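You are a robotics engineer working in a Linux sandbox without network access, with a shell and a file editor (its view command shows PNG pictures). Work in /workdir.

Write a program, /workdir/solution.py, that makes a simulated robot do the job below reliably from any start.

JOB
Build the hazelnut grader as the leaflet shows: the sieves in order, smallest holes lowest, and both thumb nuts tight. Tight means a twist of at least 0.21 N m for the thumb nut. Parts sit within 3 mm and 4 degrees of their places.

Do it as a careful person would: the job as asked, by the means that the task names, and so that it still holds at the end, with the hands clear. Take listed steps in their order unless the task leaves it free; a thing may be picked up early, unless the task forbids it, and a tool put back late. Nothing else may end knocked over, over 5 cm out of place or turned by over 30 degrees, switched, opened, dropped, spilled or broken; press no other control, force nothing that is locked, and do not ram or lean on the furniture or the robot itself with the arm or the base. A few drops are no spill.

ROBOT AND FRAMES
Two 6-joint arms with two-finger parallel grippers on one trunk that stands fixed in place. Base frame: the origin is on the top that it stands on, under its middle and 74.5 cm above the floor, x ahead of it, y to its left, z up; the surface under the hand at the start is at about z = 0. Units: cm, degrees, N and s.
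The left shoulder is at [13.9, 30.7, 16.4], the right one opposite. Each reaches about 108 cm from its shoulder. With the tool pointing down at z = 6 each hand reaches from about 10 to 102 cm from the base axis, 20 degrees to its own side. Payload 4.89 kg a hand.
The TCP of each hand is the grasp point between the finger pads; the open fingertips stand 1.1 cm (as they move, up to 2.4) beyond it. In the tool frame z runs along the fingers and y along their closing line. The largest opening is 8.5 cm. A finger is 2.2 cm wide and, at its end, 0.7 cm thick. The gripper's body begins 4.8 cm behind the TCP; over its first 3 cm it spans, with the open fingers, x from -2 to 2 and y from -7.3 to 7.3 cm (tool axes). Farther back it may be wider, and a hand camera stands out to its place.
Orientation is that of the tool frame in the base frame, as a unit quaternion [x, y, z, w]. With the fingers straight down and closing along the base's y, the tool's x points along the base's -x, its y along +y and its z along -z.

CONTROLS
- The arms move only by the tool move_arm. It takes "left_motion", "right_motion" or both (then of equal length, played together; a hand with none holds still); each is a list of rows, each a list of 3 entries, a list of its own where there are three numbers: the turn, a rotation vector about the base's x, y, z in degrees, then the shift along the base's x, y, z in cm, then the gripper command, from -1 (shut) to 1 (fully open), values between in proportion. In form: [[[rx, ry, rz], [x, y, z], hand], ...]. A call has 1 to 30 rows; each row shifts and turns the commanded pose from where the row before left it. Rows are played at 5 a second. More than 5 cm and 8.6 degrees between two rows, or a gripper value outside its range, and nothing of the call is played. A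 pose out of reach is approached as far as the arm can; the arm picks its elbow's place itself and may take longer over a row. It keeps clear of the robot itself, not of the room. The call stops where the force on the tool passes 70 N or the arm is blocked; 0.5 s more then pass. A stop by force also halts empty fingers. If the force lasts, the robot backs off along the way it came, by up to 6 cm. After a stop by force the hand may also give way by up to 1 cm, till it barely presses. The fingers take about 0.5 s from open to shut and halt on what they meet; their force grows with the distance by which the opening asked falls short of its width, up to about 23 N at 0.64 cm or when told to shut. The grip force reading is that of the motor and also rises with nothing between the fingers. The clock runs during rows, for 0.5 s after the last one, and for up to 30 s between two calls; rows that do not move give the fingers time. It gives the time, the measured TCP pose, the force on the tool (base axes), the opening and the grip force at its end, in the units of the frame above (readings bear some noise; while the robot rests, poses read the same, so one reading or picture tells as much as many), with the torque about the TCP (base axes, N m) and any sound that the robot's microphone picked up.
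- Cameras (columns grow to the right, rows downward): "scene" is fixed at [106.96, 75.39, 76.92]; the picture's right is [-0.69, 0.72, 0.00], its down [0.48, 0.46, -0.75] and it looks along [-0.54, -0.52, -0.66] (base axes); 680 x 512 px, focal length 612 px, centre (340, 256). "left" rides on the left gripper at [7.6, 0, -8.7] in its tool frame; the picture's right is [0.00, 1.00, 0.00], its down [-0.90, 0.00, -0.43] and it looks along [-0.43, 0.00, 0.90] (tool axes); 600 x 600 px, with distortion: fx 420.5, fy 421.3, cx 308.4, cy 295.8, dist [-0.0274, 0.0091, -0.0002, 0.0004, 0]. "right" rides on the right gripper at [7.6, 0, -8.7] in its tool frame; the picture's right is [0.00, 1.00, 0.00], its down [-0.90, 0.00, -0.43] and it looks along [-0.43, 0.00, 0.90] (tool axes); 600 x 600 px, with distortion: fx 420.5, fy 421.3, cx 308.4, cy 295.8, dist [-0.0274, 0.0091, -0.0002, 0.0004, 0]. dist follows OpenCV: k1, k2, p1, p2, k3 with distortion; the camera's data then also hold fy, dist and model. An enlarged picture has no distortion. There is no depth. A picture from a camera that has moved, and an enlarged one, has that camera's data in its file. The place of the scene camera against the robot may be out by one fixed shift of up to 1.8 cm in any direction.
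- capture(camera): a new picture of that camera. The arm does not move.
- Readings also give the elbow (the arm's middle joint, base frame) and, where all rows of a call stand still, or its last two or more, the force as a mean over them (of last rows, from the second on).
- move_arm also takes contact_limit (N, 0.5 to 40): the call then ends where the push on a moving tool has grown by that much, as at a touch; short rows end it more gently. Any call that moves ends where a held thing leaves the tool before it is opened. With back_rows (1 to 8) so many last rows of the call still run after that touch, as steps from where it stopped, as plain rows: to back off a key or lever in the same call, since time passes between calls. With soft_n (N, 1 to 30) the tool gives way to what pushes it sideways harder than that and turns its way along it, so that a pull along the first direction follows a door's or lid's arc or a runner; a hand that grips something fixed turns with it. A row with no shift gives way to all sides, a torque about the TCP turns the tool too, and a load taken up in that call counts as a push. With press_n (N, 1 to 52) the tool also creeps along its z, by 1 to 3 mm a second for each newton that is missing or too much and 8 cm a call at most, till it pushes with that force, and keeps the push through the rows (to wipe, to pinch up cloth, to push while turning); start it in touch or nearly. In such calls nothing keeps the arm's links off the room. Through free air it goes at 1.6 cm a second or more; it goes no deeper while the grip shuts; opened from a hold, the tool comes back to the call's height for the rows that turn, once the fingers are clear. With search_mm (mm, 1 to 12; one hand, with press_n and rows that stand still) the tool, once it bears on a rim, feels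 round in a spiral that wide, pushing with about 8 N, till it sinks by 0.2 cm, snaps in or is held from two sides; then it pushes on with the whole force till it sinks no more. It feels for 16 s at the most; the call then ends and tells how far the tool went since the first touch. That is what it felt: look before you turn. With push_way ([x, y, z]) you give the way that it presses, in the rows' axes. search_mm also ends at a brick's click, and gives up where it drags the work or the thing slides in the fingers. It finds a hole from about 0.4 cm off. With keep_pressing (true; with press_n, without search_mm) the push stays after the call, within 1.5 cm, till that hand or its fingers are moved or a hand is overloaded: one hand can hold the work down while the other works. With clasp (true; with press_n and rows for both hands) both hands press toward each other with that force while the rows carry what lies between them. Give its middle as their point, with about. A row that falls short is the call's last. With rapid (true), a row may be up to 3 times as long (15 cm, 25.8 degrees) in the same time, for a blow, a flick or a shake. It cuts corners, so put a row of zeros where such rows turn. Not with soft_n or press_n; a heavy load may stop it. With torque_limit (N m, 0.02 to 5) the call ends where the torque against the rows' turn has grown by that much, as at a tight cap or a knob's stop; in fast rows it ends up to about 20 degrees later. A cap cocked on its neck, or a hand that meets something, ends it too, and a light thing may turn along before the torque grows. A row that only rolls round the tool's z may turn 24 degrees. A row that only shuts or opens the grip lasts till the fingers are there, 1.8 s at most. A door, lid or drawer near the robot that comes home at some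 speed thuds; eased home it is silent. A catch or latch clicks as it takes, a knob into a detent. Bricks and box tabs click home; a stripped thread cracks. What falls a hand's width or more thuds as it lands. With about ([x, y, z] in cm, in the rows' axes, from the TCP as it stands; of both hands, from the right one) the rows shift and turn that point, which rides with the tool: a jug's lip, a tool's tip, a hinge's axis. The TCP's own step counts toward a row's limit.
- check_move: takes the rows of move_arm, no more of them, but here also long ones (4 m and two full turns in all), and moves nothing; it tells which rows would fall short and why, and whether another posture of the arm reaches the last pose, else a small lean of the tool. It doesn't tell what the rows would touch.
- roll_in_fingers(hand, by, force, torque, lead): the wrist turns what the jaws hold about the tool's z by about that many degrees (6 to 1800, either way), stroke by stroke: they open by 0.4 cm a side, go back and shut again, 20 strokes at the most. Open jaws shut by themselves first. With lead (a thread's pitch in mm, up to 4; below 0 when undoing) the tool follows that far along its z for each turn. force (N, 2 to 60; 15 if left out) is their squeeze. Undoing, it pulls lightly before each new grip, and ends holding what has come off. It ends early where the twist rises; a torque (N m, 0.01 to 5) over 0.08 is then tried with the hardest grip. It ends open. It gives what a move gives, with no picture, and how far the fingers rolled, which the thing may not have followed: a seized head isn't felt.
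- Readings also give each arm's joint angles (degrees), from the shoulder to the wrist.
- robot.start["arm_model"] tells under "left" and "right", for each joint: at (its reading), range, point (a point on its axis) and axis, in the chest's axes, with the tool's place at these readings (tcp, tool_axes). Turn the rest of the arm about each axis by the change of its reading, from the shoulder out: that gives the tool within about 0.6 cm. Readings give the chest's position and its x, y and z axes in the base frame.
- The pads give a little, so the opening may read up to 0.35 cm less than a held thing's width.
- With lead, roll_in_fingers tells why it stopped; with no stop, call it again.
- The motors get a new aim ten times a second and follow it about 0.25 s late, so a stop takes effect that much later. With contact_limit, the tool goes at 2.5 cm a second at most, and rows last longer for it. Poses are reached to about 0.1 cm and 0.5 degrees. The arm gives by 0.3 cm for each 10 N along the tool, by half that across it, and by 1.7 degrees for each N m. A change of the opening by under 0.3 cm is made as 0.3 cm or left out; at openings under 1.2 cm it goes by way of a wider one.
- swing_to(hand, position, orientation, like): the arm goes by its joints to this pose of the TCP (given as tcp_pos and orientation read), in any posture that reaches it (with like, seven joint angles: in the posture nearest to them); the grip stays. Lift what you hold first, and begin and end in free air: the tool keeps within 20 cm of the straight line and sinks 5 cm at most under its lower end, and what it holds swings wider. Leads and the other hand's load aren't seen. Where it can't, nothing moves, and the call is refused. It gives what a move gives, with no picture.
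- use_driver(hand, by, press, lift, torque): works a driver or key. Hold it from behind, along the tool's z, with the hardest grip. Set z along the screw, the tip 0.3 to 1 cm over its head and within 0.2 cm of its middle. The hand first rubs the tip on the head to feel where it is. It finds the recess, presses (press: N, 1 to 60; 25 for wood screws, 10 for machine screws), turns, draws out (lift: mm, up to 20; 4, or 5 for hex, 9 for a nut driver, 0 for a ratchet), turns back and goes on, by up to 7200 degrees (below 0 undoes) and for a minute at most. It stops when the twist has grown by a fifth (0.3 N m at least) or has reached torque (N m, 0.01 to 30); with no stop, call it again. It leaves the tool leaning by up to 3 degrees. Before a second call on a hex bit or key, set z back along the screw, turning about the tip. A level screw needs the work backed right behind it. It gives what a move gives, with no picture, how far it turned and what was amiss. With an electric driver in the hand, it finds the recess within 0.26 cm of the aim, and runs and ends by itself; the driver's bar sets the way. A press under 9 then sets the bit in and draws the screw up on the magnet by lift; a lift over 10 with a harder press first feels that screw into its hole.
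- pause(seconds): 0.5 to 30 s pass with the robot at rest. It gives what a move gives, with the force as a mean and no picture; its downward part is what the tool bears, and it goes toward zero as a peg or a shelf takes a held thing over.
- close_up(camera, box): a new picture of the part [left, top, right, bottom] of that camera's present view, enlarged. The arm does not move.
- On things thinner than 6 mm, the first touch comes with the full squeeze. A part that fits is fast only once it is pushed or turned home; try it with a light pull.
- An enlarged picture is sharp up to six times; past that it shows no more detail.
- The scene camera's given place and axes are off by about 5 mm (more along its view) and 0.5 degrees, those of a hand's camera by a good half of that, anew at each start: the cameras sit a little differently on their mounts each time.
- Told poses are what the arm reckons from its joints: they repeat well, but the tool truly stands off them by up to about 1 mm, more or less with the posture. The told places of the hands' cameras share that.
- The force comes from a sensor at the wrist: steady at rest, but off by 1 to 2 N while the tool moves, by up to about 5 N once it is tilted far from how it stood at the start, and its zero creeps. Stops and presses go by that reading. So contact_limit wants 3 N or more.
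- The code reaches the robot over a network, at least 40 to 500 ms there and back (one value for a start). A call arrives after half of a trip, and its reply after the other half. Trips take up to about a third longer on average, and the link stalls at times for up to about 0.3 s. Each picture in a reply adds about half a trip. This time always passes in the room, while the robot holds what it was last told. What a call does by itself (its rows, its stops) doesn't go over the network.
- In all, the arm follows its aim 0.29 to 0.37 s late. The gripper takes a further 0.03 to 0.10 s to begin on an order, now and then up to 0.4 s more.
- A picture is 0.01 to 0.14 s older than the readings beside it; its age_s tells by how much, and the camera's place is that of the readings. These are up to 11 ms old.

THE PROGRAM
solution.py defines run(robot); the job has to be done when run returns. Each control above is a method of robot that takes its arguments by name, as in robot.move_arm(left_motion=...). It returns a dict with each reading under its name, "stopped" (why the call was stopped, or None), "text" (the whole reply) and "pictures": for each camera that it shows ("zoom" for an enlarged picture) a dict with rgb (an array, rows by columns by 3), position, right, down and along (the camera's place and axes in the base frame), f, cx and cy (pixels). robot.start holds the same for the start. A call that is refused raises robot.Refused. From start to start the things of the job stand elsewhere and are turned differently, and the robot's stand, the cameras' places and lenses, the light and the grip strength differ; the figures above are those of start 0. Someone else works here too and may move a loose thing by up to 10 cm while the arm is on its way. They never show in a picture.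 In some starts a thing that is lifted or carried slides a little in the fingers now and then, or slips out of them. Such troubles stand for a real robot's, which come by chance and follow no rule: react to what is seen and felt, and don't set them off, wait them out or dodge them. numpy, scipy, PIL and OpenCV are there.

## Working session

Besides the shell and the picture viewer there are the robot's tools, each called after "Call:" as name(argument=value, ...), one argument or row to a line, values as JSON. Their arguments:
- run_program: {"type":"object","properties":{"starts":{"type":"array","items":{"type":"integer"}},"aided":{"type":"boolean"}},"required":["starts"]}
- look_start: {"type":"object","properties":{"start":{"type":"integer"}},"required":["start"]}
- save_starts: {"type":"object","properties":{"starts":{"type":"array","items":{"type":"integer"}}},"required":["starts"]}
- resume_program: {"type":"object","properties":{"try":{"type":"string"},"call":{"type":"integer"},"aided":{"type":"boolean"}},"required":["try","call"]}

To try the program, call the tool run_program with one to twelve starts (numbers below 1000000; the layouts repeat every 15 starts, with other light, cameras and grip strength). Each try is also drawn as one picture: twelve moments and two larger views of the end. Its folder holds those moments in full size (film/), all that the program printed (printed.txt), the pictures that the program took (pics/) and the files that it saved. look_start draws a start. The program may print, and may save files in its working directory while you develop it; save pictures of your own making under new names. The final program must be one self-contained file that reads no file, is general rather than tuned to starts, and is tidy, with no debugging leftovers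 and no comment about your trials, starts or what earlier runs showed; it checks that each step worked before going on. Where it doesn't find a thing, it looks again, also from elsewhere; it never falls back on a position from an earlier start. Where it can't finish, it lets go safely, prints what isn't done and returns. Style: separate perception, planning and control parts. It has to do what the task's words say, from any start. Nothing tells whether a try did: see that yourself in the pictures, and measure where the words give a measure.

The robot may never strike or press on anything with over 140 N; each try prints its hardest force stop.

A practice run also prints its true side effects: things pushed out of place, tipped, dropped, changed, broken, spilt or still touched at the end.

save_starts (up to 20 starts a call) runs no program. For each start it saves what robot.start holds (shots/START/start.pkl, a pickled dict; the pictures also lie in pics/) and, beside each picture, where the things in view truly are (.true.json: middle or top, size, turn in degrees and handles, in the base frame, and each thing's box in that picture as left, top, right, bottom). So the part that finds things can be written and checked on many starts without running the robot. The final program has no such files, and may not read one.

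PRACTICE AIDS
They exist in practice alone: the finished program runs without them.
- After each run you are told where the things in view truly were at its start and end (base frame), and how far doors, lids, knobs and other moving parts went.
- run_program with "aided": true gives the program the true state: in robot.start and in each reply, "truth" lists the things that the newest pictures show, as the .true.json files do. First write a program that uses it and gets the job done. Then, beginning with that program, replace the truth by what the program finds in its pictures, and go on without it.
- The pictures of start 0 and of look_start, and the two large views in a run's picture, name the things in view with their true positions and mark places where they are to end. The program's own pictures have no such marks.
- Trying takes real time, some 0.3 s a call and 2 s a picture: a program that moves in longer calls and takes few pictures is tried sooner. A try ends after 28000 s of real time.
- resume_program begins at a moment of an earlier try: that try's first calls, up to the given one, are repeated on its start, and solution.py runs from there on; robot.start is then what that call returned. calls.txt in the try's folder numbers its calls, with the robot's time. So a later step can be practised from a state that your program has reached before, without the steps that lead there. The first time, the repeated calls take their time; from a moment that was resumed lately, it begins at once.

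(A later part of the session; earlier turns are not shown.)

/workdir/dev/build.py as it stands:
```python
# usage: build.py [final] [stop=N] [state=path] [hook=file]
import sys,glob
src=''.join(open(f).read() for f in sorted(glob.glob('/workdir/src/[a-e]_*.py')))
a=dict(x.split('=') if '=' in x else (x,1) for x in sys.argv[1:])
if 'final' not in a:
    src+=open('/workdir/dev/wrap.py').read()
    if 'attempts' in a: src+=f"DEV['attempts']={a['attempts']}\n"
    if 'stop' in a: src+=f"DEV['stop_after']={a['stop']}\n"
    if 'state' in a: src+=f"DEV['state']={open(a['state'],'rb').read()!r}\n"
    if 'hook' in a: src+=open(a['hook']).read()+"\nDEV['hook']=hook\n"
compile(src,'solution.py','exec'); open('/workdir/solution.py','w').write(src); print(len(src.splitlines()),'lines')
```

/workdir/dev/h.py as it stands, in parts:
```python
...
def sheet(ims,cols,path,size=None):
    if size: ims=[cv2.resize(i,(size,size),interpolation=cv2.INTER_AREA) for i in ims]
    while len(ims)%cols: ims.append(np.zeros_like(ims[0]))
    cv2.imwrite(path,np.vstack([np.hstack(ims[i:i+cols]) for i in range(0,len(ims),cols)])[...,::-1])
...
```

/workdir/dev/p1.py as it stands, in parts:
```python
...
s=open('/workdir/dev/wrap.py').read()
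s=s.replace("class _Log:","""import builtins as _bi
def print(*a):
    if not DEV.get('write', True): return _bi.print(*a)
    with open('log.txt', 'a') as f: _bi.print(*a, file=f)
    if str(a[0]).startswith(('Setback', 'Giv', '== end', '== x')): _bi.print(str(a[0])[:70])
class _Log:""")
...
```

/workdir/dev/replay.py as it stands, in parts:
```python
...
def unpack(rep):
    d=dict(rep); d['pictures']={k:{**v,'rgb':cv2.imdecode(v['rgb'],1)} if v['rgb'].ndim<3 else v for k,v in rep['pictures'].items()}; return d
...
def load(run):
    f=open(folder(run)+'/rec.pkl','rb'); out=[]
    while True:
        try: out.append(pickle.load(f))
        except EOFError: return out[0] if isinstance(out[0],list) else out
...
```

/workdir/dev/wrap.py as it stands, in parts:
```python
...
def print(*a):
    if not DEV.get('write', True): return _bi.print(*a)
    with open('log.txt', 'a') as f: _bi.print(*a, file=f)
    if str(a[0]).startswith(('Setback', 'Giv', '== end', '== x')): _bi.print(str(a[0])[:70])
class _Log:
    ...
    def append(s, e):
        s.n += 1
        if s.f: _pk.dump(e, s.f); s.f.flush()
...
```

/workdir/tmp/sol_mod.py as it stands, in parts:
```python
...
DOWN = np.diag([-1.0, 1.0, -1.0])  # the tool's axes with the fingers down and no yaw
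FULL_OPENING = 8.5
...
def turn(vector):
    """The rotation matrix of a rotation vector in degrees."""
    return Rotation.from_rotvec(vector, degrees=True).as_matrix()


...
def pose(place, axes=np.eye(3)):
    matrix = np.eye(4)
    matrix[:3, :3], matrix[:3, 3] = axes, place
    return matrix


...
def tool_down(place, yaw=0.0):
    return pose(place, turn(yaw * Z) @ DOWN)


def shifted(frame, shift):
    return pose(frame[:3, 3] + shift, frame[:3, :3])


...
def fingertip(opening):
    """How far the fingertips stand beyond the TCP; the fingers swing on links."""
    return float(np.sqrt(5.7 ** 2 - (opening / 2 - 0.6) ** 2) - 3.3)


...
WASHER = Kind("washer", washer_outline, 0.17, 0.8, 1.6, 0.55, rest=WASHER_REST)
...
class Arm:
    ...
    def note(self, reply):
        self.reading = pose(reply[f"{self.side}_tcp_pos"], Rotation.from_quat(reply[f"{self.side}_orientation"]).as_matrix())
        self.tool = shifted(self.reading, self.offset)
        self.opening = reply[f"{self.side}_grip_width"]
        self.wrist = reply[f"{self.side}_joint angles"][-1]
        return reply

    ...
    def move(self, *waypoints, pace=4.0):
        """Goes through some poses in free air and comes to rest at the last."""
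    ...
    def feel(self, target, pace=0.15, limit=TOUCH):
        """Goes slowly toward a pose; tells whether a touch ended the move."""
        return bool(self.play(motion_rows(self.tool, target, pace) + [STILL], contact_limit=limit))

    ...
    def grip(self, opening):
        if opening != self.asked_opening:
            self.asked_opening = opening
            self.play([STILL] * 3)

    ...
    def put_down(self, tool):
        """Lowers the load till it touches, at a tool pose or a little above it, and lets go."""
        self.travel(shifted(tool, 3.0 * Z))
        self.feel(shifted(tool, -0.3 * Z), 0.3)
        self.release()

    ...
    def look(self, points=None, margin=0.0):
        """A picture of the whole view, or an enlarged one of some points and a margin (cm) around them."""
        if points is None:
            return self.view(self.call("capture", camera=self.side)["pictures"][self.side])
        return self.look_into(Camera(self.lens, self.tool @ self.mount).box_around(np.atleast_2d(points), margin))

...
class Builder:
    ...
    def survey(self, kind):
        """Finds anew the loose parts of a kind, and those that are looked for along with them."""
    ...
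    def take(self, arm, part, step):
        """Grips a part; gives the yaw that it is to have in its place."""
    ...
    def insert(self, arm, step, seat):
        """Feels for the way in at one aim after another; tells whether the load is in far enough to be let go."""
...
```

```bash
cd /workdir && ls runs/018_start1 | head -20; sed -n '486,500p' runs/018_start1/calls.txt | cut -c1-200; wc -l runs/018_start1/calls.txt; for s in 10 11; do ls -d runs/015_start$s; grep -n "Setback\|==" runs/015_start$s/log.txt | cut -c1-150 | tail -22; done; cat dev/h.py | head -40
```

```text
calls.txt
film
film.png
log.txt
pics
printed.txt
rec.pkl
solution.py
state_11.pkl
state_12.pkl
state_13.pkl
state_x.pkl
486 1012.0 s move_arm
487 1015.3 s move_arm
488 1015.4 s close_up
489 1017.5 s move_arm
490 1017.7 s close_up
491 1020.8 s move_arm
492 1022.6 s move_arm
493 1022.7 s close_up
494 1024.7 s move_arm
495 1026.2 s move_arm
496 1027.5 s move_arm
497 1030.5 s move_arm
498 1032.4 s move_arm
499 1036.0 s move_arm
500 1036.2 s capture
538 runs/018_start1/calls.txt
runs/015_start10
1:== 0 call 17 t 37.1
6:Setback the fingers missed the washer
16:    print('Setback', s); b.free_hands()
25:    raise Setback(f"the {self.side} arm fell short: {stopped or 'out of reach'}")
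26:<run_path>.Setback: the left arm fell short: stopped in row 3 (left hand): the held thing left the tool; the commanded pose is now the measured one
28:== x call 85 t 162.0
runs/015_start11
1:== 0 call 17 t 43.4
6:Setback the fingers missed the washer
16:    print('Setback', s); b.free_hands()
25:    raise Setback(f"the {self.side} arm fell short: {stopped or 'out of reach'}")
26:<run_path>.Setback: the left arm fell short: stopped in row 2 (left hand): the held thing left the tool; the commanded pose is now the measured one
28:== x call 90 t 206.6
import sys,pickle,glob,json,time,os
import numpy as np, cv2
src=''.join(open(f).read() for f in sorted(glob.glob('/workdir/src/[a-e]_*.py')))
open('/workdir/tmp/sol_mod.py','w').write(src); sys.path.insert(0,'/workdir/tmp')
from sol_mod import *
import sol_mod as S
np.set_printoptions(precision=3,suppress=True,linewidth=170)
def readpose(r,h): return pose(r[h+'_tcp_pos'],Rotation.from_quat(r[h+'_orientation']).as_matrix())
def mount0(start,h):
    d=pickle.load(open(f'/workdir/shots/{start}/start.pkl','rb')); return inverse(readpose(d,h))@told_frame(d['pictures'][h])
def xview(run,name,start,corr=np.zeros(6)):
    d=pickle.load(open(f'/workdir/runs/{run}/x_{name}.pkl','rb')); d['rgb']=cv2.imread(f'/workdir/runs/{run}/x_{name}.png')[...,::-1].copy()
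    h=d['cam']; m=mount0(start,h); tool=told_frame(d)@inverse(m)
    return View(d,tool,m@pose(corr[:3],turn(np.degrees(corr[3:]))),d['read'][h+'_grip_width'])
def draw(view,items,path=None,mask=True):
    im=np.clip(view.image,0,255).astype(np.uint8).copy()
    if mask:
        cs,_=cv2.findContours(view.free,cv2.RETR_LIST,cv2.CHAIN_APPROX_NONE); cv2.drawContours(im,cs,-1,(0,255,255),1)
    for outline,frame in items:
        pts,px,n=outline_in_view(view,outline,frame); ok=view.sees(px)
        if not ok.any(): continue
        tol=max(1,.014*view.scale(pts.mean(0)))
        off,c,lw=nearest_edges(view,px,n,1.8*tol); c=c*(lw<.35*c)
        for p,o,k,s in zip(px,off,c,ok):
            if s: cv2.circle(im,tuple(np.round(p*16).astype(int)),16,(0,255,0) if abs(o)<tol and k>view.faint else (255,0,255),-1,cv2.LINE_AA,4)
    if path: cv2.imwrite(path,im[...,::-1])
    return im
def sheet(ims,cols,path,size=None):
    if size: ims=[cv2.resize(i,(size,size),interpolation=cv2.INTER_AREA) for i in ims]
    while len(ims)%cols: ims.append(np.zeros_like(ims[0]))
    cv2.imwrite(path,np.vstack([np.hstack(ims[i:i+cols]) for i in range(0,len(ims),cols)])[...,::-1])
def desc(f): return f"{f.frame[:3,3]} yaw {yaw_of(f.frame):.2f} tilt {tilt_of(f.frame):.2f} sup {f.support:.2f} vis {f.in_view:.2f}"
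```

```bash
cd /workdir && ls dev; sed -n '/^def hook/,$p' runs/015_start10/solution.py | head -60; cut -c1-220 runs/015_start10/log.txt | head -12; python dev/replay.py 15_10 55 85 washer | cut -c1-230
```

```text
build.py
e1.py
e2.py
e3.py
e4.py
ed.py
fits.py
h.py
k1.py
k2.py
k3.py
meas.py
mont.py
p1.py
replay.py
t1.py
t2.py
t3.py
t4.py
t5.py
t6.py
t7.py
t8.py
t9.py
tune.py
u1.py
u2.py
u3.py
u4.py
u5.py
u6.py
u7.py
v1.py
v2.py
v3.py
v4.py
v5.py
wrap.py
xlib.py
def hook(b, rec):
    x = rec.start['left_tcp_pos'][0]
    TESTS[min(TESTS, key=lambda k: abs(k - x))](b, rec)
TESTS = {43.54: tight_test, 41.67: tight_test, 51.02: tight_test, 47.98: tip_test, 55.22: tip_test, 47.53: buffer_test, 54.65: buffer_test}

DEV['hook']=hook
== 0 call 17 t 37.1
   down [0.06 0.05 0.05] 0.2 True True
   placed [0.05 0.05 0.05] 0.2 0.85
shots washer flat 67
washer flat ('washer', [58.4, 50.9, 0.9], 76.0, 0)
Setback the fingers missed the washer
   stop 85 move_arm stopped in row 3 (left hand): the held thing left the tool; the commanded pose is now the 
:
  File "solution.py", line 1534, in run
    if DEV['hook']: DEV['hook'](b, rec)
                    ~~~~~~~~~~~^^^^^^^^
  File "solution.py", line 1608, in hook
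55 close_up l [133, 238, 253, 358] [('washer', [62.9, 46.5, 1.7], 90.0, 0, [1.6, 1.8]), ('washer', [62.9, 51.0, 1.7], 90.0, 0, [1.6, 1.8])]
56 move_ l 110.9 [62.96, 50.85, 5.86] yaw 0.2 tilt 0.0 w 3.38 F [0.0, 0.2, 0.0] T [-0.04, 0.03, -0.01]  [('washer', [62.9, 46.5, 1.7], 90.0, 0, [1.6, 1.8]), ('washer', [62.9, 51.0, 1.7], 90.0, 0, [1.6, 1.8])]
57 move_ l 112.7 [62.94, 50.85, 4.79] yaw 0.2 tilt 0.1 w 3.38 F [0.6, -0.1, 0.1] T [0.0, 0.12, 0.0]  [('washer', [62.9, 46.5, 1.7], 90.0, 0, [1.6, 1.8]), ('washer', [62.9, 51.0, 1.7], 90.0, 0, [1.6, 1.8])]
58 close_up l [242, 287, 362, 407] [('washer', [62.9, 46.5, 1.7], 90.0, 0, [1.6, 1.8]), ('washer', [62.9, 51.0, 1.7], 90.0, 0, [1.6, 1.8])]
59 move_ l 115.0 [62.94, 50.85, 3.53] yaw 0.2 tilt 0.0 w 3.38 F [0.1, 0.1, -0.1] T [-0.03, 0.02, 0.0]  [('washer', [62.9, 46.5, 1.7], 90.0, 0, [1.6, 1.8]), ('washer', [62.9, 51.0, 1.7], 90.0, 0, [1.6, 1.8])]
60 move_ l 116.6 [62.94, 50.84, 3.54] yaw 0.2 tilt 0.0 w 1.6 F [0.1, 0.1, 0.1] T [-0.01, 0.04, 0.0]  [('washer', [62.9, 46.5, 1.7], 90.0, 0, [1.6, 1.8]), ('washer', [62.9, 50.9, 1.7], 90.0, 1, [1.6, 1.8])]
61 move_ l 118.8 [62.92, 50.85, 5.57] yaw 0.2 tilt 0.1 w 1.6 F [0.0, 0.4, -0.6] T [-0.08, 0.03, -0.04]  [('washer', [62.9, 46.5, 1.7], 90.0, 0, [1.6, 1.8]), ('washer', [62.9, 50.9, 3.7], 90.0, 1, [3.6, 3.8])]
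62 close_up l [242, 309, 362, 429] [('washer', [62.9, 46.5, 1.7], 90.0, 0, [1.6, 1.8]), ('washer', [62.9, 50.9, 3.7], 90.0, 1, [3.6, 3.8])]
63 move_ l 125.4 [58.45, 50.84, 6.29] yaw 0.2 tilt 0.1 w 1.56 F [0.5, 0.3, 0.1] T [-0.05, 0.1, -0.02]  [('washer', [62.9, 46.5, 1.7], 90.0, 0, [1.6, 1.8]), ('washer', [58.4, 50.9, 4.5], 79.0, 1, [4.4, 4.6])]
64 move_ l 128.6 [58.42, 50.86, 3.27] yaw 0.2 tilt 0.0 w 1.56 F [0.6, -0.1, 0.1] T [0.0, 0.09, 0.02] stopped in row 12 (left hand): the force on the tool changed [('washer', [62.9, 46.5, 1.7], 90.0, 0, [1.6, 1.7]), ('washer', [58.
65 move_ l 130.2 [58.42, 50.86, 3.26] yaw 0.2 tilt 0.0 w 3.46 F [0.4, -0.2, -0.1] T [0.01, 0.08, 0.01]  [('washer', [62.9, 46.5, 1.7], 90.0, 0, [1.6, 1.8]), ('washer', [58.4, 50.9, 0.9], 76.0, 0, [0.8, 1.0])]
66 move_ l 133.6 [58.41, 50.86, 33.08] yaw 0.2 tilt 0.0 w 3.46 F [0.2, 0.1, -0.6] T [-0.02, 0.06, -0.02]  [('washer', [62.9, 46.5, 1.7], 90.0, 0, [1.6, 1.8]), ('washer', [58.4, 50.9, 0.9], 76.0, 0, [0.8, 1.0])]
67 move_ l 136.5 [58.47, 46.37, 7.94] yaw 0.2 tilt 0.0 w 3.46 F [0.4, 0.2, 0.3] T [-0.04, 0.08, 0.01]  [('washer', [62.9, 46.5, 1.7], 90.0, 0, [1.6, 1.8]), ('washer', [58.4, 50.9, 0.9], 76.0, 0, [0.8, 1.0])]
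68 close_up l [352, 235, 473, 356] [('washer', [62.9, 46.5, 1.7], 90.0, 0, [1.6, 1.8]), ('washer', [58.4, 50.9, 0.9], 76.0, 0, [0.8, 1.0])]
69 move_ l 138.8 [58.38, 55.38, 7.91] yaw 0.2 tilt 0.1 w 3.46 F [0.2, 0.2, 0.1] T [-0.06, 0.04, -0.01]  [('washer', [62.9, 46.5, 1.7], 90.0, 0, [1.6, 1.8]), ('washer', [58.4, 50.9, 0.9], 76.0, 0, [0.8, 1.0])]
70 close_up l [133, 239, 255, 360] [('washer', [62.9, 46.5, 1.7], 90.0, 0, [1.6, 1.8]), ('washer', [58.4, 50.9, 0.9], 76.0, 0, [0.8, 1.0])]
71 pause r 140.1 [41.99, -30.0, 37.99] yaw -0.1 tilt 0.0 w 8.51 F [0.4, 0.1, -0.7] T [-0.02, 0.05, -0.02]  [('washer', [62.9, 46.5, 1.7], 90.0, 0, [1.6, 1.8]), ('washer', [58.4, 50.9, 0.9], 76.0, 0, [0.8, 1.0])]
72 move_ l 143.7 [44.0, 46.02, 38.04] yaw 0.2 tilt 0.0 w 3.46 F [0.6, 0.5, 0.1] T [-0.09, 0.09, -0.01]  [('washer', [62.9, 46.5, 1.7], 90.0, 0, [1.6, 1.8]), ('washer', [58.4, 50.9, 0.9], 76.0, 0, [0.8, 1.0])]
73 close_up l [286, 236, 406, 356] [('washer', [62.9, 46.5, 1.7], 90.0, 0, [1.6, 1.8]), ('washer', [58.4, 50.9, 0.9], 76.0, 0, [0.8, 1.0])]
74 close_up l [180, 170, 420, 410] [('washer', [62.9, 46.5, 1.7], 90.0, 0, [1.6, 1.8]), ('washer', [58.4, 50.9, 0.9], 76.0, 0, [0.8, 1.0])]
75 close_up l [360, 170, 600, 410] [('washer', [62.9, 46.5, 1.7], 90.0, 0, [1.6, 1.8]), ('washer', [58.4, 50.9, 0.9], 76.0, 0, [0.8, 1.0])]
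76 move_ l 148.0 [58.46, 46.39, 7.78] yaw 0.2 tilt 0.0 w 3.46 F [0.2, -0.1, 0.1] T [0.0, 0.04, 0.01]  [('washer', [62.9, 46.5, 1.7], 90.0, 0, [1.6, 1.8]), ('washer', [58.4, 50.9, 0.9], 76.0, 0, [0.8, 1.0])]
77 close_up l [354, 237, 474, 357] [('washer', [62.9, 46.5, 1.7], 90.0, 0, [1.6, 1.8]), ('washer', [58.4, 50.9, 0.9], 76.0, 0, [0.8, 1.0])]
78 move_ l 150.3 [58.35, 55.42, 7.79] yaw 0.2 tilt 0.1 w 3.46 F [0.2, -0.1, -0.2] T [-0.02, 0.04, 0.01]  [('washer', [62.9, 46.5, 1.7], 90.0, 0, [1.6, 1.8]), ('washer', [58.4, 50.9, 0.9], 76.0, 0, [0.8, 1.0])]
79 close_up l [133, 241, 253, 361] [('washer', [62.9, 46.5, 1.7], 90.0, 0, [1.6, 1.8]), ('washer', [58.4, 50.9, 0.9], 76.0, 0, [0.8, 1.0])]
80 move_ l 155.5 [58.35, 50.85, 5.19] yaw -76.9 tilt 0.1 w 3.46 F [0.5, 0.4, 0.1] T [-0.07, 0.08, 0.01]  [('washer', [62.9, 46.5, 1.7], 90.0, 0, [1.6, 1.8]), ('washer', [58.4, 50.9, 0.9], 76.0, 0, [0.8, 1.0])]
81 move_ l 157.3 [58.42, 50.75, 4.03] yaw -76.9 tilt 0.1 w 3.46 F [-0.2, 0.4, 0.0] T [-0.06, -0.01, -0.01]  [('washer', [62.9, 46.5, 1.7], 90.0, 0, [1.6, 1.8]), ('washer', [58.4, 50.9, 0.9], 76.0, 0, [0.8, 1.0])]
82 close_up l [243, 286, 363, 406] [('washer', [62.9, 46.5, 1.7], 90.0, 0, [1.6, 1.8]), ('washer', [58.4, 50.9, 0.9], 76.0, 0, [0.8, 1.0])]
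83 move_ l 159.3 [58.35, 50.81, 3.39] yaw -77.1 tilt 0.1 w 3.46 F [0.4, 0.3, 0.0] T [-0.06, 0.06, 0.01] stopped in row 5 (left hand): the force on the tool changed  [('washer', [62.9, 46.5, 1.7], 90.0, 0, [1.6, 1.8]), ('washer', [
84 move_ l 160.9 [58.34, 50.8, 3.42] yaw -77.1 tilt 0.1 w 0.0 F [-0.1, 0.0, 0.6] T [-0.05, 0.03, 0.0]  [('washer', [62.9, 46.5, 1.7], 90.0, 0, [1.6, 1.8]), ('washer', [58.3, 50.9, 0.9], 76.0, 0, [0.8, 1.0])]
85 move_ l 162.0 [58.36, 50.85, 10.14] yaw -77.1 tilt 0.2 w 0.0 F [0.1, 0.3, -0.4] T [-0.05, 0.05, -0.01] stopped in row 3 (left hand): the held thing left the tool;  [('washer', [62.9, 46.5, 1.7], 90.0, 0, [1.6, 1.8]), ('washer',
```

View /workdir/start0/pics/000_scene.png

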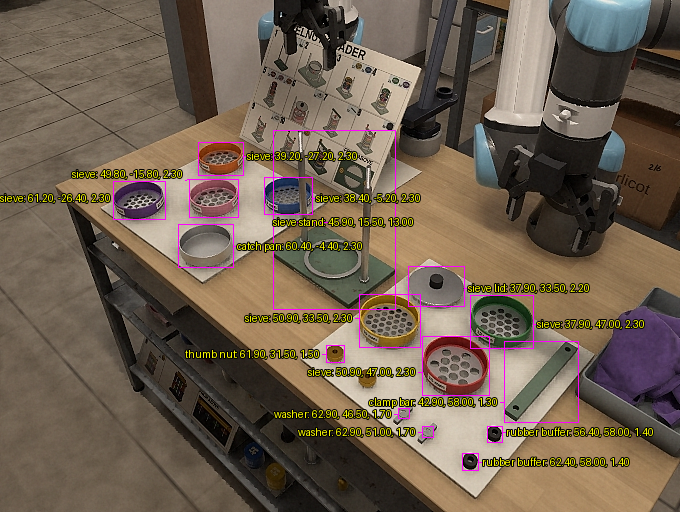

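```bash
cd /workdir && cat > dev/k4.py <<'EOF'
def _w(rec, arm):
    r = rec.pause(seconds=.5); ws = [t for t in r['truth'] if 'washer' in t['name'] and t['centre'][0] < 61]
    return (np.array(ws[0]['centre']), ws[0]['tilt']) if ws else (None, None)
def H_(w): return float(np.clip(2 * w / FULL_OPENING - 1, -1, 1))
def raw(rec, arm, rows, **o):
    r = arm.note(rec.move_arm(left_motion=[[[0, 0, 0], list(map(float, s)), H_(w)] for s, w in rows], **o)); arm.asked_opening = rows[-1][1]
    print('      ', np.round(arm.tool[:3, 3], 2), 'w', arm.opening, 'F', r['left_wrist_force'], (r['stopped'] or '')[:40]); return r
O = (0, 0, 0)
def attempt(b, rec, name, pre, press, to, lean=0, dz=0, steps=None, roll=0):
    arm = b.arms['left']; arm.load = None; arm.grip(pre); arm.look(); c, _ = _w(rec, arm)
    if c is None: return
    axes = turn(roll * X) @ turn(lean * Y) @ DOWN
    tool = pose(np.array([c[0] + .05, c[1], .8]) - axes @ [-1.0 * np.sign(lean), 0, fingertip(pre)], axes)
    print(name, 'washer', c)
    arm.move(shifted(tool, 2 * Z)); arm.move(shifted(tool, .5 * Z), pace=.5)
    if press:
        raw(rec, arm, [(O, pre)] * 10, press_n=press)
        raw(rec, arm, [(O, pre)] * 3 + [(O, w) for w in (steps or [])] + [(O, to)] * 5, press_n=press)
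    else:
        raw(rec, arm, [(O, pre)] * 10, press_n=3)
        raw(rec, arm, [((0, 0, dz), pre)] + [(O, pre)] * 3)
        raw(rec, arm, [(O, w) for w in (steps or [])] + [(O, to)] * 5)
    raw(rec, arm, [((0, 0, .5), to)] * 4 + [(O, to)] * 2)
    arm.look(arm.tool[:3, 3] - 2.3 * Z, 2.); c2, tilt = _w(rec, arm); print('   RESULT', name, 'held' if c2 is not None and c2[2] > 2 else 'no', c2, tilt, arm.opening)
    if c2 is not None and c2[2] > 2:
        arm.feel(shifted(arm.tool, -1.9 * Z), .3)
    arm.grip(3.4); arm.move(tool_down((c[0], c[1], 9)))
def hook(b, rec):
    arm = b.arms['left']; b.survey(WASHER); part = max((p for p in b.loose if p.kind is WASHER), key=lambda p: p.frame[1, 3])
    b.take(arm, part, [s for s in b.to_do if s.kind is WASHER][0]); arm.put_down(shifted(arm.taken_at, (-4.3, 1.5, -.2))); arm.move(tool_down((58.5, 52.4, 9)))
    x = rec.start['left_tcp_pos'][0]; T = TESTS[min(TESTS, key=lambda k: abs(k - x))]
    for t in T:
        try: attempt(b, rec, str(t), *t)
        except Setback as s: print('Setback', s); arm.grip(3.4); arm.move(tool_down((58.5, 52.4, 9)))
TESTS = {43.54: [(2.4, 3, 0), (2.4, 6, 0), (2.4, 12, 0), (2.4, 25, 0), (2.4, 6, 1.2), (2.4, 12, 1.2), (2.4, 3, 1.4), (2.4, 12, 1.4)],
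         41.67: [(2.4, 0, 0, 0, 0), (2.4, 0, 0, 0, .08), (2.4, 0, 0, 0, .14), (2.4, 0, 0, 0, .2), (2.4, 0, 1.3, 0, .1), (2.4, 0, 1.3, 0, .15), (2.1, 0, 1.4, 0, .1, [1.8] * 3)],
         51.02: [(2.4, 3, 0, 12), (2.4, 8, 0, 12), (2.4, 3, 0, 30), (2.4, 8, 0, 30), (2.4, 3, 0, 0, 0, None, 6), (2.4, 8, 0, 0, 0, None, 6), (2.4, 3, 0, 0, 0, None, 15)]}
EOF
python dev/build.py hook=dev/k4.py
```

```text
1679 lines
```

Call:
run_program(
  starts=[0,2,3],
  aided=true,
)

```text
start 0: the program ran to its end; ended at 268 s after 143 calls; force stops 0; side effects: none; picture: runs/019_start0/film.png
truly, at the start (base frame, cm): sieve stand middle [45.9, 15.5, 13.0], turned 90.0 degrees; catch pan middle [60.4, -4.4, 2.3], turned 92.0 degrees; sieve middle [38.4, -5.2, 2.3], turned 92.0 degrees; sieve middle [50.9, 33.5, 2.3], turned 90.0 degrees; sieve middle [61.2, -26.4, 2.3], turned 92.0 degrees; sieve middle [37.9, 47.0, 2.3], turned 90.0 degrees; sieve middle [39.2, -27.2, 2.3], turned 92.0 degrees; sieve middle [49.8, -15.8, 2.3], turned 92.0 degrees; sieve middle [50.9, 47.0, 2.3], turned 90.0 degrees; sieve lid middle [37.9, 33.5, 2.2], turned 90.0 degrees; clamp bar middle [42.9, 58.0, 1.3], turned -180.0 degrees; rubber buffer middle [56.4, 58.0, 1.4], turned 90.0 degrees; washer middle [62.9, 46.5, 1.7], turned 90.0 degrees; rubber buffer middle [62.4, 58.0, 1.4], turned 90.0 degrees; washer middle [62.9, 51.0, 1.7], turned 90.0 degrees; thumb nut middle [61.9, 31.5, 1.5], turned 90.0 degrees
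truly, at the end (base frame, cm): sieve stand middle [45.9, 15.5, 13.0], turned 90.0 degrees; catch pan middle [60.4, -4.4, 2.3], turned 92.0 degrees; sieve middle [38.4, -5.2, 2.3], turned 92.0 degrees; sieve middle [50.9, 33.5, 2.3], turned 90.0 degrees; sieve middle [61.2, -26.4, 2.3], turned 92.0 degrees; sieve middle [37.9, 47.0, 2.3], turned 90.0 degrees; sieve middle [39.2, -27.2, 2.3], turned 92.0 degrees; sieve middle [49.8, -15.8, 2.3], turned 92.0 degrees; sieve middle [50.9, 47.0, 2.3], turned 90.0 degrees; sieve lid middle [37.9, 33.5, 2.2], turned 90.0 degrees; clamp bar middle [42.9, 58.0, 1.3], turned -180.0 degrees; rubber buffer middle [56.4, 58.0, 1.4], turned 90.0 degrees; washer middle [62.9, 46.5, 1.7], turned 90.0 degrees; rubber buffer middle [62.4, 58.0, 1.4], turned 90.0 degrees; washer middle [58.5, 52.0, 0.9], turned 90.0 degrees; thumb nut middle [61.9, 31.5, 1.5], turned 90.0 degrees

start 2: the program ran to its end; ended at 239 s after 141 calls; force stops 1, the hardest at 70 N; side effects: none; picture: runs/019_start2/film.png
truly, at the start (base frame, cm): sieve stand middle [47.1, 15.2, 13.0], turned 89.0 degrees; catch pan middle [61.0, -2.7, 2.3], turned 90.0 degrees; sieve middle [39.0, -2.6, 2.3], turned 90.0 degrees; sieve middle [50.9, 33.5, 2.3], turned 90.0 degrees; sieve middle [61.0, -24.7, 2.3], turned 90.0 degrees; sieve middle [37.9, 47.0, 2.3], turned 90.0 degrees; sieve middle [39.0, -24.6, 2.3], turned 90.0 degrees; sieve middle [50.0, -13.6, 2.3], turned 90.0 degrees; sieve middle [50.9, 47.0, 2.3], turned 90.0 degrees; sieve lid middle [37.9, 33.5, 2.2], turned 90.0 degrees; clamp bar middle [42.9, 58.0, 1.3], turned -180.0 degrees; rubber buffer middle [56.4, 58.0, 1.4], turned 90.0 degrees; washer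 middle [62.9, 46.5, 1.7], turned 90.0 degrees; rubber buffer middle [62.4, 58.0, 1.4], turned 90.0 degrees; washer middle [62.9, 51.0, 1.7], turned 90.0 degrees; thumb nut middle [61.9, 31.5, 1.5], turned 90.0 degrees
truly, at the end (base frame, cm): sieve stand middle [47.1, 15.2, 13.0], turned 89.0 degrees; catch pan middle [61.0, -2.7, 2.3], turned 90.0 degrees; sieve middle [39.0, -2.6, 2.3], turned 90.0 degrees; sieve middle [50.9, 33.5, 2.3], turned 90.0 degrees; sieve middle [61.0, -24.7, 2.3], turned 90.0 degrees; sieve middle [37.9, 47.0, 2.3], turned 90.0 degrees; sieve middle [39.0, -24.6, 2.3], turned 90.0 degrees; sieve middle [50.0, -13.6, 2.3], turned 90.0 degrees; sieve middle [50.9, 47.0, 2.3], turned 90.0 degrees; sieve lid middle [37.9, 33.5, 2.2], turned 90.0 degrees; clamp bar middle [42.9, 58.0, 1.3], turned -180.0 degrees; rubber buffer middle [56.4, 58.0, 1.4], turned 90.0 degrees; washer middle [62.9, 46.5, 1.7], turned 90.0 degrees; rubber buffer middle [62.4, 58.0, 1.4], turned 90.0 degrees; washer middle [58.7, 52.4, 0.9], turned 90.0 degrees; thumb nut middle [61.9, 31.5, 1.5], turned 90.0 degrees

start 3: the program ran to its end; ended at 175 s after 92 calls; force stops 0; side effects: none; picture: runs/019_start3/film.png
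truly, at the start (base frame, cm): sieve stand middle [46.4, 15.3, 13.0], turned 88.0 degrees; catch pan middle [60.8, -4.8, 2.3], turned 92.0 degrees; sieve middle [38.9, -5.4, 2.3], turned 92.0 degrees; sieve middle [50.9, 33.5, 2.3], turned 90.0 degrees; sieve middle [61.5, -26.8, 2.3], turned 92.0 degrees; sieve middle [37.9, 47.0, 2.3], turned 90.0 degrees; sieve middle [39.5, -27.4, 2.3], turned 92.0 degrees; sieve middle [50.2, -16.1, 2.3], turned 92.0 degrees; sieve middle [50.9, 47.0, 2.3], turned 90.0 degrees; sieve lid middle [37.9, 33.5, 2.2], turned 90.0 degrees; clamp bar middle [42.9, 58.0, 1.3], turned -180.0 degrees; rubber buffer middle [56.4, 58.0, 1.4], turned 90.0 degrees; washer middle [62.9, 46.5, 1.7], turned 90.0 degrees; rubber buffer middle [62.4, 58.0, 1.4], turned 90.0 degrees; washer middle [62.9, 51.0, 1.7], turned 90.0 degrees; thumb nut middle [61.9, 31.5, 1.5], turned 90.0 degrees
truly, at the end (base frame, cm): sieve stand middle [46.4, 15.3, 13.0], turned 88.0 degrees; catch pan middle [60.8, -4.8, 2.3], turned 92.0 degrees; sieve middle [38.9, -5.4, 2.3], turned 92.0 degrees; sieve middle [50.9, 33.5, 2.3], turned 90.0 degrees; sieve middle [61.5, -26.8, 2.3], turned 92.0 degrees; sieve middle [37.9, 47.0, 2.3], turned 90.0 degrees; sieve middle [39.5, -27.4, 2.3], turned 92.0 degrees; sieve middle [50.2, -16.1, 2.3], turned 92.0 degrees; sieve middle [50.9, 47.0, 2.3], turned 90.0 degrees; sieve lid middle [37.9, 33.5, 2.2], turned 90.0 degrees; clamp bar middle [42.9, 58.0, 1.3], turned 180.0 degrees; rubber buffer middle [56.4, 58.0, 1.4], turned 90.0 degrees; washer middle [62.9, 46.5, 1.7], turned 90.0 degrees; rubber buffer middle [62.4, 58.0, 1.4], turned 90.0 degrees; washer middle [66.8, 53.0, 0.1], turned 96.0 degrees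; thumb nut middle [61.9, 31.5, 1.5], turned 90.0 degrees
```

```bash
cd /workdir; for s in 0 2 3; do echo "--- $s"; grep -v "^   stop" runs/019_start$s/log.txt | cut -c1-130 | head -50; done
```

```text
--- 0
== 0 call 17 t 36.5
(2.4, 3, 0) washer [58.6 52.5  0.9]
       [58.65 52.54  3.08] w 2.4 F [-1.3, -0.7, 3.1] 
       [58.69 52.54  3.25] w 0.0 F [-1.0, -1.1, 2.8] 
       [58.67 52.54  4.34] w 0.0 F [-0.4, -0.6, -0.5] stopped in row 3 (left hand): the held t
   RESULT (2.4, 3, 0) no [58.6 52.5  0.9] 0 0.0
(2.4, 6, 0) washer [58.6 52.5  0.9]
       [58.59 52.53  3.08] w 2.4 F [-1.4, -0.9, 5.7] 
       [58.62 52.55  3.25] w 0.0 F [-1.3, -1.1, 5.5] 
       [58.62 52.52  4.43] w 0.0 F [0.0, -0.3, -0.2] stopped in row 4 (left hand): the held t
   RESULT (2.4, 6, 0) no [58.6 52.5  0.9] 0 0.0
(2.4, 12, 0) washer [58.6 52.5  0.9]
       [58.71 52.49  3.11] w 2.4 F [-2.7, -1.8, 10.8] 
       [58.75 52.49  3.26] w 0.0 F [-3.3, -2.2, 12.7] 
       [58.71 52.45  4.24] w 0.0 F [-0.3, -0.2, -1.0] stopped in row 4 (left hand): the held t
   RESULT (2.4, 12, 0) no [58.6 52.4  0.9] 0 0.0
(2.4, 25, 0) washer [58.6 52.4  0.9]
       [58.71 52.4   3.08] w 2.09 F [-4.7, -1.4, 23.9] 
       [58.81 52.41  3.26] w 0.19 F [-1.1, -1.5, 25.1] 
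       [58.63 52.38  4.15] w 0.0 F [-0.3, -1.0, -0.6] stopped in row 5 (left hand): the held t
   RESULT (2.4, 25, 0) no [58.6 52.4  0.9] 0 0.0
(2.4, 6, 1.2) washer [58.6 52.4  0.9]
       [58.65 52.43  3.08] w 2.4 F [-2.7, -0.9, 7.6] 
       [58.7  52.44  3.29] w 0.79 F [-0.4, 0.4, 6.9] 
       [58.69 52.43  4.94] w 1.15 F [-0.2, 0.1, -0.3] 
   RESULT (2.4, 6, 1.2) no [58.6 52.3  0.9] 0 1.15
(2.4, 12, 1.2) washer [58.6 52.3  0.9]
       [58.67 52.36  3.1 ] w 2.4 F [-2.9, -1.4, 10.1] 
       [58.7  52.34  3.28] w 0.84 F [-1.3, 0.2, 12.0] 
       [58.64 52.29  3.9 ] w 1.2 F [-0.5, -0.2, -0.1] stopped in row 3 (left hand): the held t
   RESULT (2.4, 12, 1.2) no [58.6 52.3  0.9] 0 1.2
(2.4, 3, 1.4) washer [58.6 52.3  0.9]
       [58.63 52.3   3.11] w 2.45 F [-1.9, -0.4, 4.5] 
       [58.66 52.34  3.3 ] w 1.37 F [-0.5, 0.4, 2.7] 
       [58.72 52.28  5.17] w 1.37 F [0.3, -0.5, -0.4] 
   RESULT (2.4, 3, 1.4) no [58.5 52.1  0.9] 0 1.37
(2.4, 12, 1.4) washer [58.5 52.1  0.9]
       [58.61 52.06  3.16] w 2.35 F [-2.9, -2.0, 10.5] 
       [58.62 52.14  3.17] w 1.49 F [-1.5, -0.3, 11.6] 
       [58.53 52.07  4.65] w 1.37 F [-0.5, -0.5, 0.0] 
   RESULT (2.4, 12, 1.4) no [58.5 52.   0.9] 0 1.37
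--- 2
== 0 call 17 t 33.3
(2.4, 0, 0, 0, 0) washer [58.6 52.5  0.9]
       [58.65 52.51  3.21] w 2.35 F [-0.9, 0.1, 3.1] 
       [58.65 52.51  3.21] w 2.35 F [-1.0, -0.1, 2.8] 
       [58.65 52.52  3.36] w 0.0 F [-0.7, -1.3, 6.5] 
       [58.63 52.5   4.19] w 0.0 F [0.2, 0.0, -0.1] stopped in row 3 (left hand): the held t
   RESULT (2.4, 0, 0, 0, 0) no [58.6 52.5  0.9] 0 0.0
(2.4, 0, 0, 0, 0.08) washer [58.6 52.5  0.9]
       [58.64 52.51  3.28] w 2.41 F [0.1, 0.0, 0.7] 
       [58.66 52.5   3.38] w 2.41 F [-0.1, 0.3, 0.5] 
       [58.66 52.5   3.38] w 0.0 F [0.0, 0.4, 0.6] 
       [58.61 52.5   5.34] w 0.0 F [0.5, 0.0, -0.3] 
   RESULT (2.4, 0, 0, 0, 0.08) no [58.6 52.5  0.9] 0 0.0
(2.4, 0, 0, 0, 0.14) washer [58.6 52.5  0.9]
       [58.67 52.53  3.17] w 2.41 F [0.3, -0.7, 3.3] 
       [58.67 52.53  3.17] w 2.41 F [0.5, -0.4, 1.0] 
       [58.69 52.55  3.33] w 1.37 F [-0.2, -0.2, 2.8] stopped in row 1 (left hand): the force 
       [58.64 52.54  5.28] w 0.0 F [0.5, 0.2, 0.4] 
   RESULT (2.4, 0, 0, 0, 0.14) no [58.6 52.5  0.9] 0 0.0
(2.4, 0, 0, 0, 0.2) washer [58.6 52.5  0.9]
       [58.69 52.52  3.15] w 2.41 F [0.0, -0.2, 3.0] 
       [58.68 52.53  3.23] w 2.41 F [0.8, -0.5, 0.3] 
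       [58.69 52.51  3.31] w 0.0 F [0.0, 0.2, 2.7] 
       [58.67 52.52  4.3 ] w 0.0 F [-0.3, 0.0, -0.1] stopped in row 3 (left hand): the held t
   RESULT (2.4, 0, 0, 0, 0.2) no [58.6 52.5  0.9] 0 0.0
(2.4, 0, 1.3, 0, 0.1) washer [58.6 52.5  0.9]
       [58.65 52.46  3.17] w 2.41 F [0.0, 0.1, 3.5] 
       [58.65 52.46  3.17] w 2.41 F [0.9, 0.3, 0.6] 
       [58.65 52.45  3.34] w 1.29 F [-0.6, -0.7, 5.0] 
       [58.62 52.43  5.14] w 1.29 F [0.5, -0.3, 0.6] 
   RESULT (2.4, 0, 1.3, 0, 0.1) no [58.6 52.4  0.9] 0 1.29
(2.4, 0, 1.3, 0, 0.15) washer [58.6 52.4  0.9]
       [58.71 52.41  3.16] w 2.41 F [-0.2, -0.1, 1.4] 
       [58.71 52.41  3.27] w 2.41 F [0.0, 0.2, 0.8] 
       [58.73 52.4   3.36] w 1.29 F [0.0, 0.4, 2.5] 
       [58.67 52.4   5.29] w 1.29 F [0.7, -0.4, 0.1] 
   RESULT (2.4, 0, 1.3, 0, 0.15) no [58.6 52.4  0.9] 0 1.29
(2.1, 0, 1.4, 0, 0.1, [1.8, 1.8, 1.8]) washer [58.6 52.4  0.9]
       [58.61 52.41  3.24] w 2.07 F [-1.1, -0.3, 4.4] 
       [58.61 52.41  3.24] w 2.13 F [0.3, 0.1, 0.7] 
       [58.64 52.42  3.4 ] w 1.2 F [0.1, -0.5, 4.6] 
       [58.63 52.43  5.24] w 1.48 F [0.2, -0.2, 0.1] 
   RESULT (2.1, 0, 1.4, 0, 0.1, [1.8, 1.8, 1.8]) no [58.7 52.4  0.9] 0 1.48
--- 3
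== 0 call 17 t 35.9
(2.4, 3, 0, 12) washer [58.6 52.5  0.9]
       [58.13 52.54  3.39] w 2.42 F [1.1, -1.0, 3.0] 
       [58.15 52.5   3.5 ] w 0.0 F [-0.4, -0.5, 3.3] 
       [58.15 52.49  4.65] w 0.0 F [-0.5, -0.7, -0.1] stopped in row 3 (left hand): the held t
   RESULT (2.4, 3, 0, 12) no [58.6 52.5  0.9] 0 0.0
(2.4, 8, 0, 12) washer [58.6 52.5  0.9]
       [58.02 52.52  3.32] w 2.46 F [0.9, -1.1, 6.7] 
       [58.1  52.49  3.48] w 0.0 F [0.4, -0.2, 0.5] stopped in row 6 (left hand): the held t
       [58.07 52.48  5.43] w 0.0 F [0.1, -0.3, -0.3] 
   RESULT (2.4, 8, 0, 12) no [58.6 52.9  0.9] 0 0.0
(2.4, 3, 0, 30) washer [58.6 52.9  0.9]
       [58.73 52.93  3.46] w 2.38 F [1.1, -0.2, 1.6] 
       [58.72 52.94  3.45] w 0.0 F [-0.1, -0.9, 2.0] 
       [58.7  52.94  4.52] w 0.0 F [-0.3, -0.6, -1.0] stopped in row 3 (left hand): the held t
   RESULT (2.4, 3, 0, 30) no None None 0.0
```

```bash
cd /workdir && for d in runs/0{05,06,07,08,09,10,11,12,13,14,16,17}_start*; do [ -f $d/log.txt ] && f=$d/log.txt || f=$d/printed.txt; echo "$d: last $(grep '^==' $f | tail -1) | $(grep -i -B3 'slipped\|left the tool' $f | grep -i '==\|slipped\|left the tool' | cut -c1-70 | tr '\n' ';' | cut -c1-260)"; done; nproc
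```

```text
runs/005_start2: last  | 
runs/006_start5: last  | 
runs/007_start0: last == x call 224 t 496.6 | 
runs/008_start1: last == x call 639 t 947.7 | == 1 call 63 t 140.3;   stop 73 move_arm stopped in row 6 (right hand): the held thing left;Setback: the sieve slipped out of the fingers.;
runs/009_start1: last == x call 0 t 651.3 | 
runs/010_start1: last == x call 32 t 706.1 |    stop 19 move_arm stopped in row 3 (left hand): the held thing left ;
runs/011_start1: last == on call 131 t 887.2 | 
runs/012_start3: last == 0 call 29 t 60.9 | 
runs/012_start4: last == 0 call 29 t 64.0 | 
runs/012_start6: last == 0 call 29 t 72.6 | 
runs/012_start7: last == 0 call 29 t 62.5 | 
runs/013_start1: last == x call 452 t 1291.7 | == 12 call 63 t 757.9;   stop 77 move_arm stopped in row 4 (left hand): the held thing left ;Setback: the thumb nut slipped out of the fingers.;
runs/014_start15: last == x call 91 t 224.8 | == 0 call 29 t 64.3;   stop 80 move_arm stopped in row 14 (right hand): the held thing lef;Setback: the catch pan slipped out of the fingers.;
runs/014_start17: last == x call 383 t 768.3 | 
runs/014_start18: last == end call 496 t 1098.0 | == 10 call 269 t 567.3;   stop 292 move_arm stopped in row 22 (left hand): the held thing lef;Setback: the rubber buffer slipped out of the fingers.;
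runs/014_start19: last == x call 479 t 965.7 | 
runs/014_start20: last == x call 254 t 632.2 | 
runs/014_start21: last == end call 528 t 1131.6 | 
runs/014_start22: last == x call 247 t 589.6 | 
runs/014_start23: last == end call 492 t 1069.4 | 
runs/014_start24: last == end call 518 t 1409.5 | == 14 call 406 t 1013.7;   stop 420 move_arm stopped in row 14 (left hand): the held thing lef;Setback: the thumb nut slipped out of the fingers.;
runs/014_start25: last == x call 578 t 1185.3 | == 2 call 206 t 454.4;   stop 218 move_arm stopped in row 13 (left hand): the held thing lef;Setback: the sieve slipped out of the fingers.;== 8 call 384 t 843.2;   stop 398 move_arm stopped in row 8 (left hand): the held thing left;Setback: the lid slipped ou
runs/016_start1: last == x call 418 t 1641.3 | 
runs/017_start1: last == x call 190 t 929.1 | 
2
```

```bash
cd /workdir && cat > dev/s1.py <<'EOF'
import sys; sys.path.insert(0,'/workdir/dev')
from replay import *
for run in sys.argv[1:]:
    log=load(run)
    for i,(nm,k,r) in enumerate(log):
        if 'left the tool' in (r.get('stopped') or ''):
            side='left' if 'left_motion' in k else 'right'
            j=i-1
            while side+'_tcp_pos' not in log[j][2]: j-=1
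            g=i
            while not (side+'_grip_width' in log[g][2] and log[g][0]=='move_arm' and list(log[g][1].values())[0][-1][2]>list(k.values())[0][-1][2]+.05): g-=1
            print(run,i,'from',log[j][2][side+'_tcp_pos'],'to',r[side+'_tcp_pos'],'w',log[j][2][side+'_grip_width'],r[side+'_grip_width'],'dt since grip %.1f'%(r['t']-log[g][2]['t']),r['stopped'][:18], len(list(k.values())[0]))
EOF
python dev/s1.py 8_1 13_1 14_15 14_18 14_24 14_25; for r in "14_18 292" "14_24 420" "13_1 77"; do set -- $r; python dev/replay.py $1 $(($2+1)) $(($2+40)) | grep -v "close_up\|capture" | awk '$7+0<9' | head -4 | cut -c1-100; done
```

```text
8_1 73 from [33.82, -2.8, 6.67] to [33.79, -2.82, 23.91] w 0.32 0.0 dt since grip 6.2 stopped in row 6 ( 25
13_1 77 from [61.86, 38.45, 5.54] to [61.88, 38.44, 15.72] w 2.8 0.0 dt since grip 6.1 stopped in row 4 ( 29
14_15 80 from [56.52, -8.82, 6.73] to [53.06, -2.28, 32.98] w 0.27 0.0 dt since grip 8.0 stopped in row 14  25
14_18 292 from [62.37, 57.92, 5.45] to [53.47, 28.64, 32.97] w 1.83 1.57 dt since grip 9.3 stopped in row 22  30
14_24 420 from [61.95, 38.62, 5.46] to [58.67, 31.29, 32.98] w 2.8 0.0 dt since grip 10.0 stopped in row 14  29
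14_25 218 from [55.67, 33.37, 6.73] to [54.12, 26.34, 33.04] w 0.41 0.0 dt since grip 8.4 stopped in row 13  21
14_25 398 from [37.96, 33.41, 6.22] to [37.98, 33.38, 27.64] w 2.35 0.0 dt since grip 6.4 stopped in row 8 ( 24
308 move_ l 635.3 [55.1, 29.16, 8.3] yaw -0.2 tilt 0.1 w 3.83 F [0.5, -0.3, 0.6] T [0.04, 0.07, 0.02
310 move_ l 637.5 [55.14, 38.09, 8.17] yaw -0.2 tilt 0.1 w 3.83 F [-0.1, -0.5, 0.6] T [0.07, -0.03, 
312 move_ l 640.8 [55.02, 33.81, 6.2] yaw -0.2 tilt 0.1 w 3.83 F [0.1, 0.1, 0.1] T [-0.02, 0.0, 0.03
313 move_ l 642.7 [55.01, 33.81, 4.87] yaw -0.2 tilt 0.1 w 3.83 F [0.4, 0.2, 0.4] T [-0.03, 0.04, 0.
443 move_ l 1109.3 [57.43, 33.63, 8.41] yaw -57.2 tilt 0.2 w 4.63 F [0.4, 0.3, 0.2] T [-0.05, 0.07, 
445 move_ l 1112.5 [64.95, 38.57, 8.4] yaw -57.2 tilt 0.2 w 4.63 F [0.1, 0.1, -0.3] T [-0.04, 0.03, 
447 move_ l 1117.4 [61.04, 36.06, 6.35] yaw -57.2 tilt 0.2 w 4.63 F [0.0, 0.4, -0.1] T [-0.07, 0.02,
448 move_ l 1119.8 [61.06, 36.06, 5.13] yaw -57.2 tilt 0.2 w 4.63 F [0.1, 0.4, 0.1] T [-0.06, 0.04, 
```

```bash
cd /workdir && cat > dev/s2.py <<'EOF'
import sys; sys.path.insert(0,'/workdir/dev')
from replay import *
log=load('19_0'); ims=[]
for i,(nm,k,r) in enumerate(log):
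    if nm=='close_up' and i>30: ims.append(list(unpack(r)['pictures'].values())[0]['rgb'])
log=load('18_1')
ims=[cv2.resize(i,(500,500)) for i in ims[:2]+[list(unpack(log[j][2])['pictures'].values())[0]['rgb'] for j in (185,169)]]
H.sheet(ims,2,'/workdir/tmp/a.png')
EOF
python dev/s2.py
```

```text
(no output)
```

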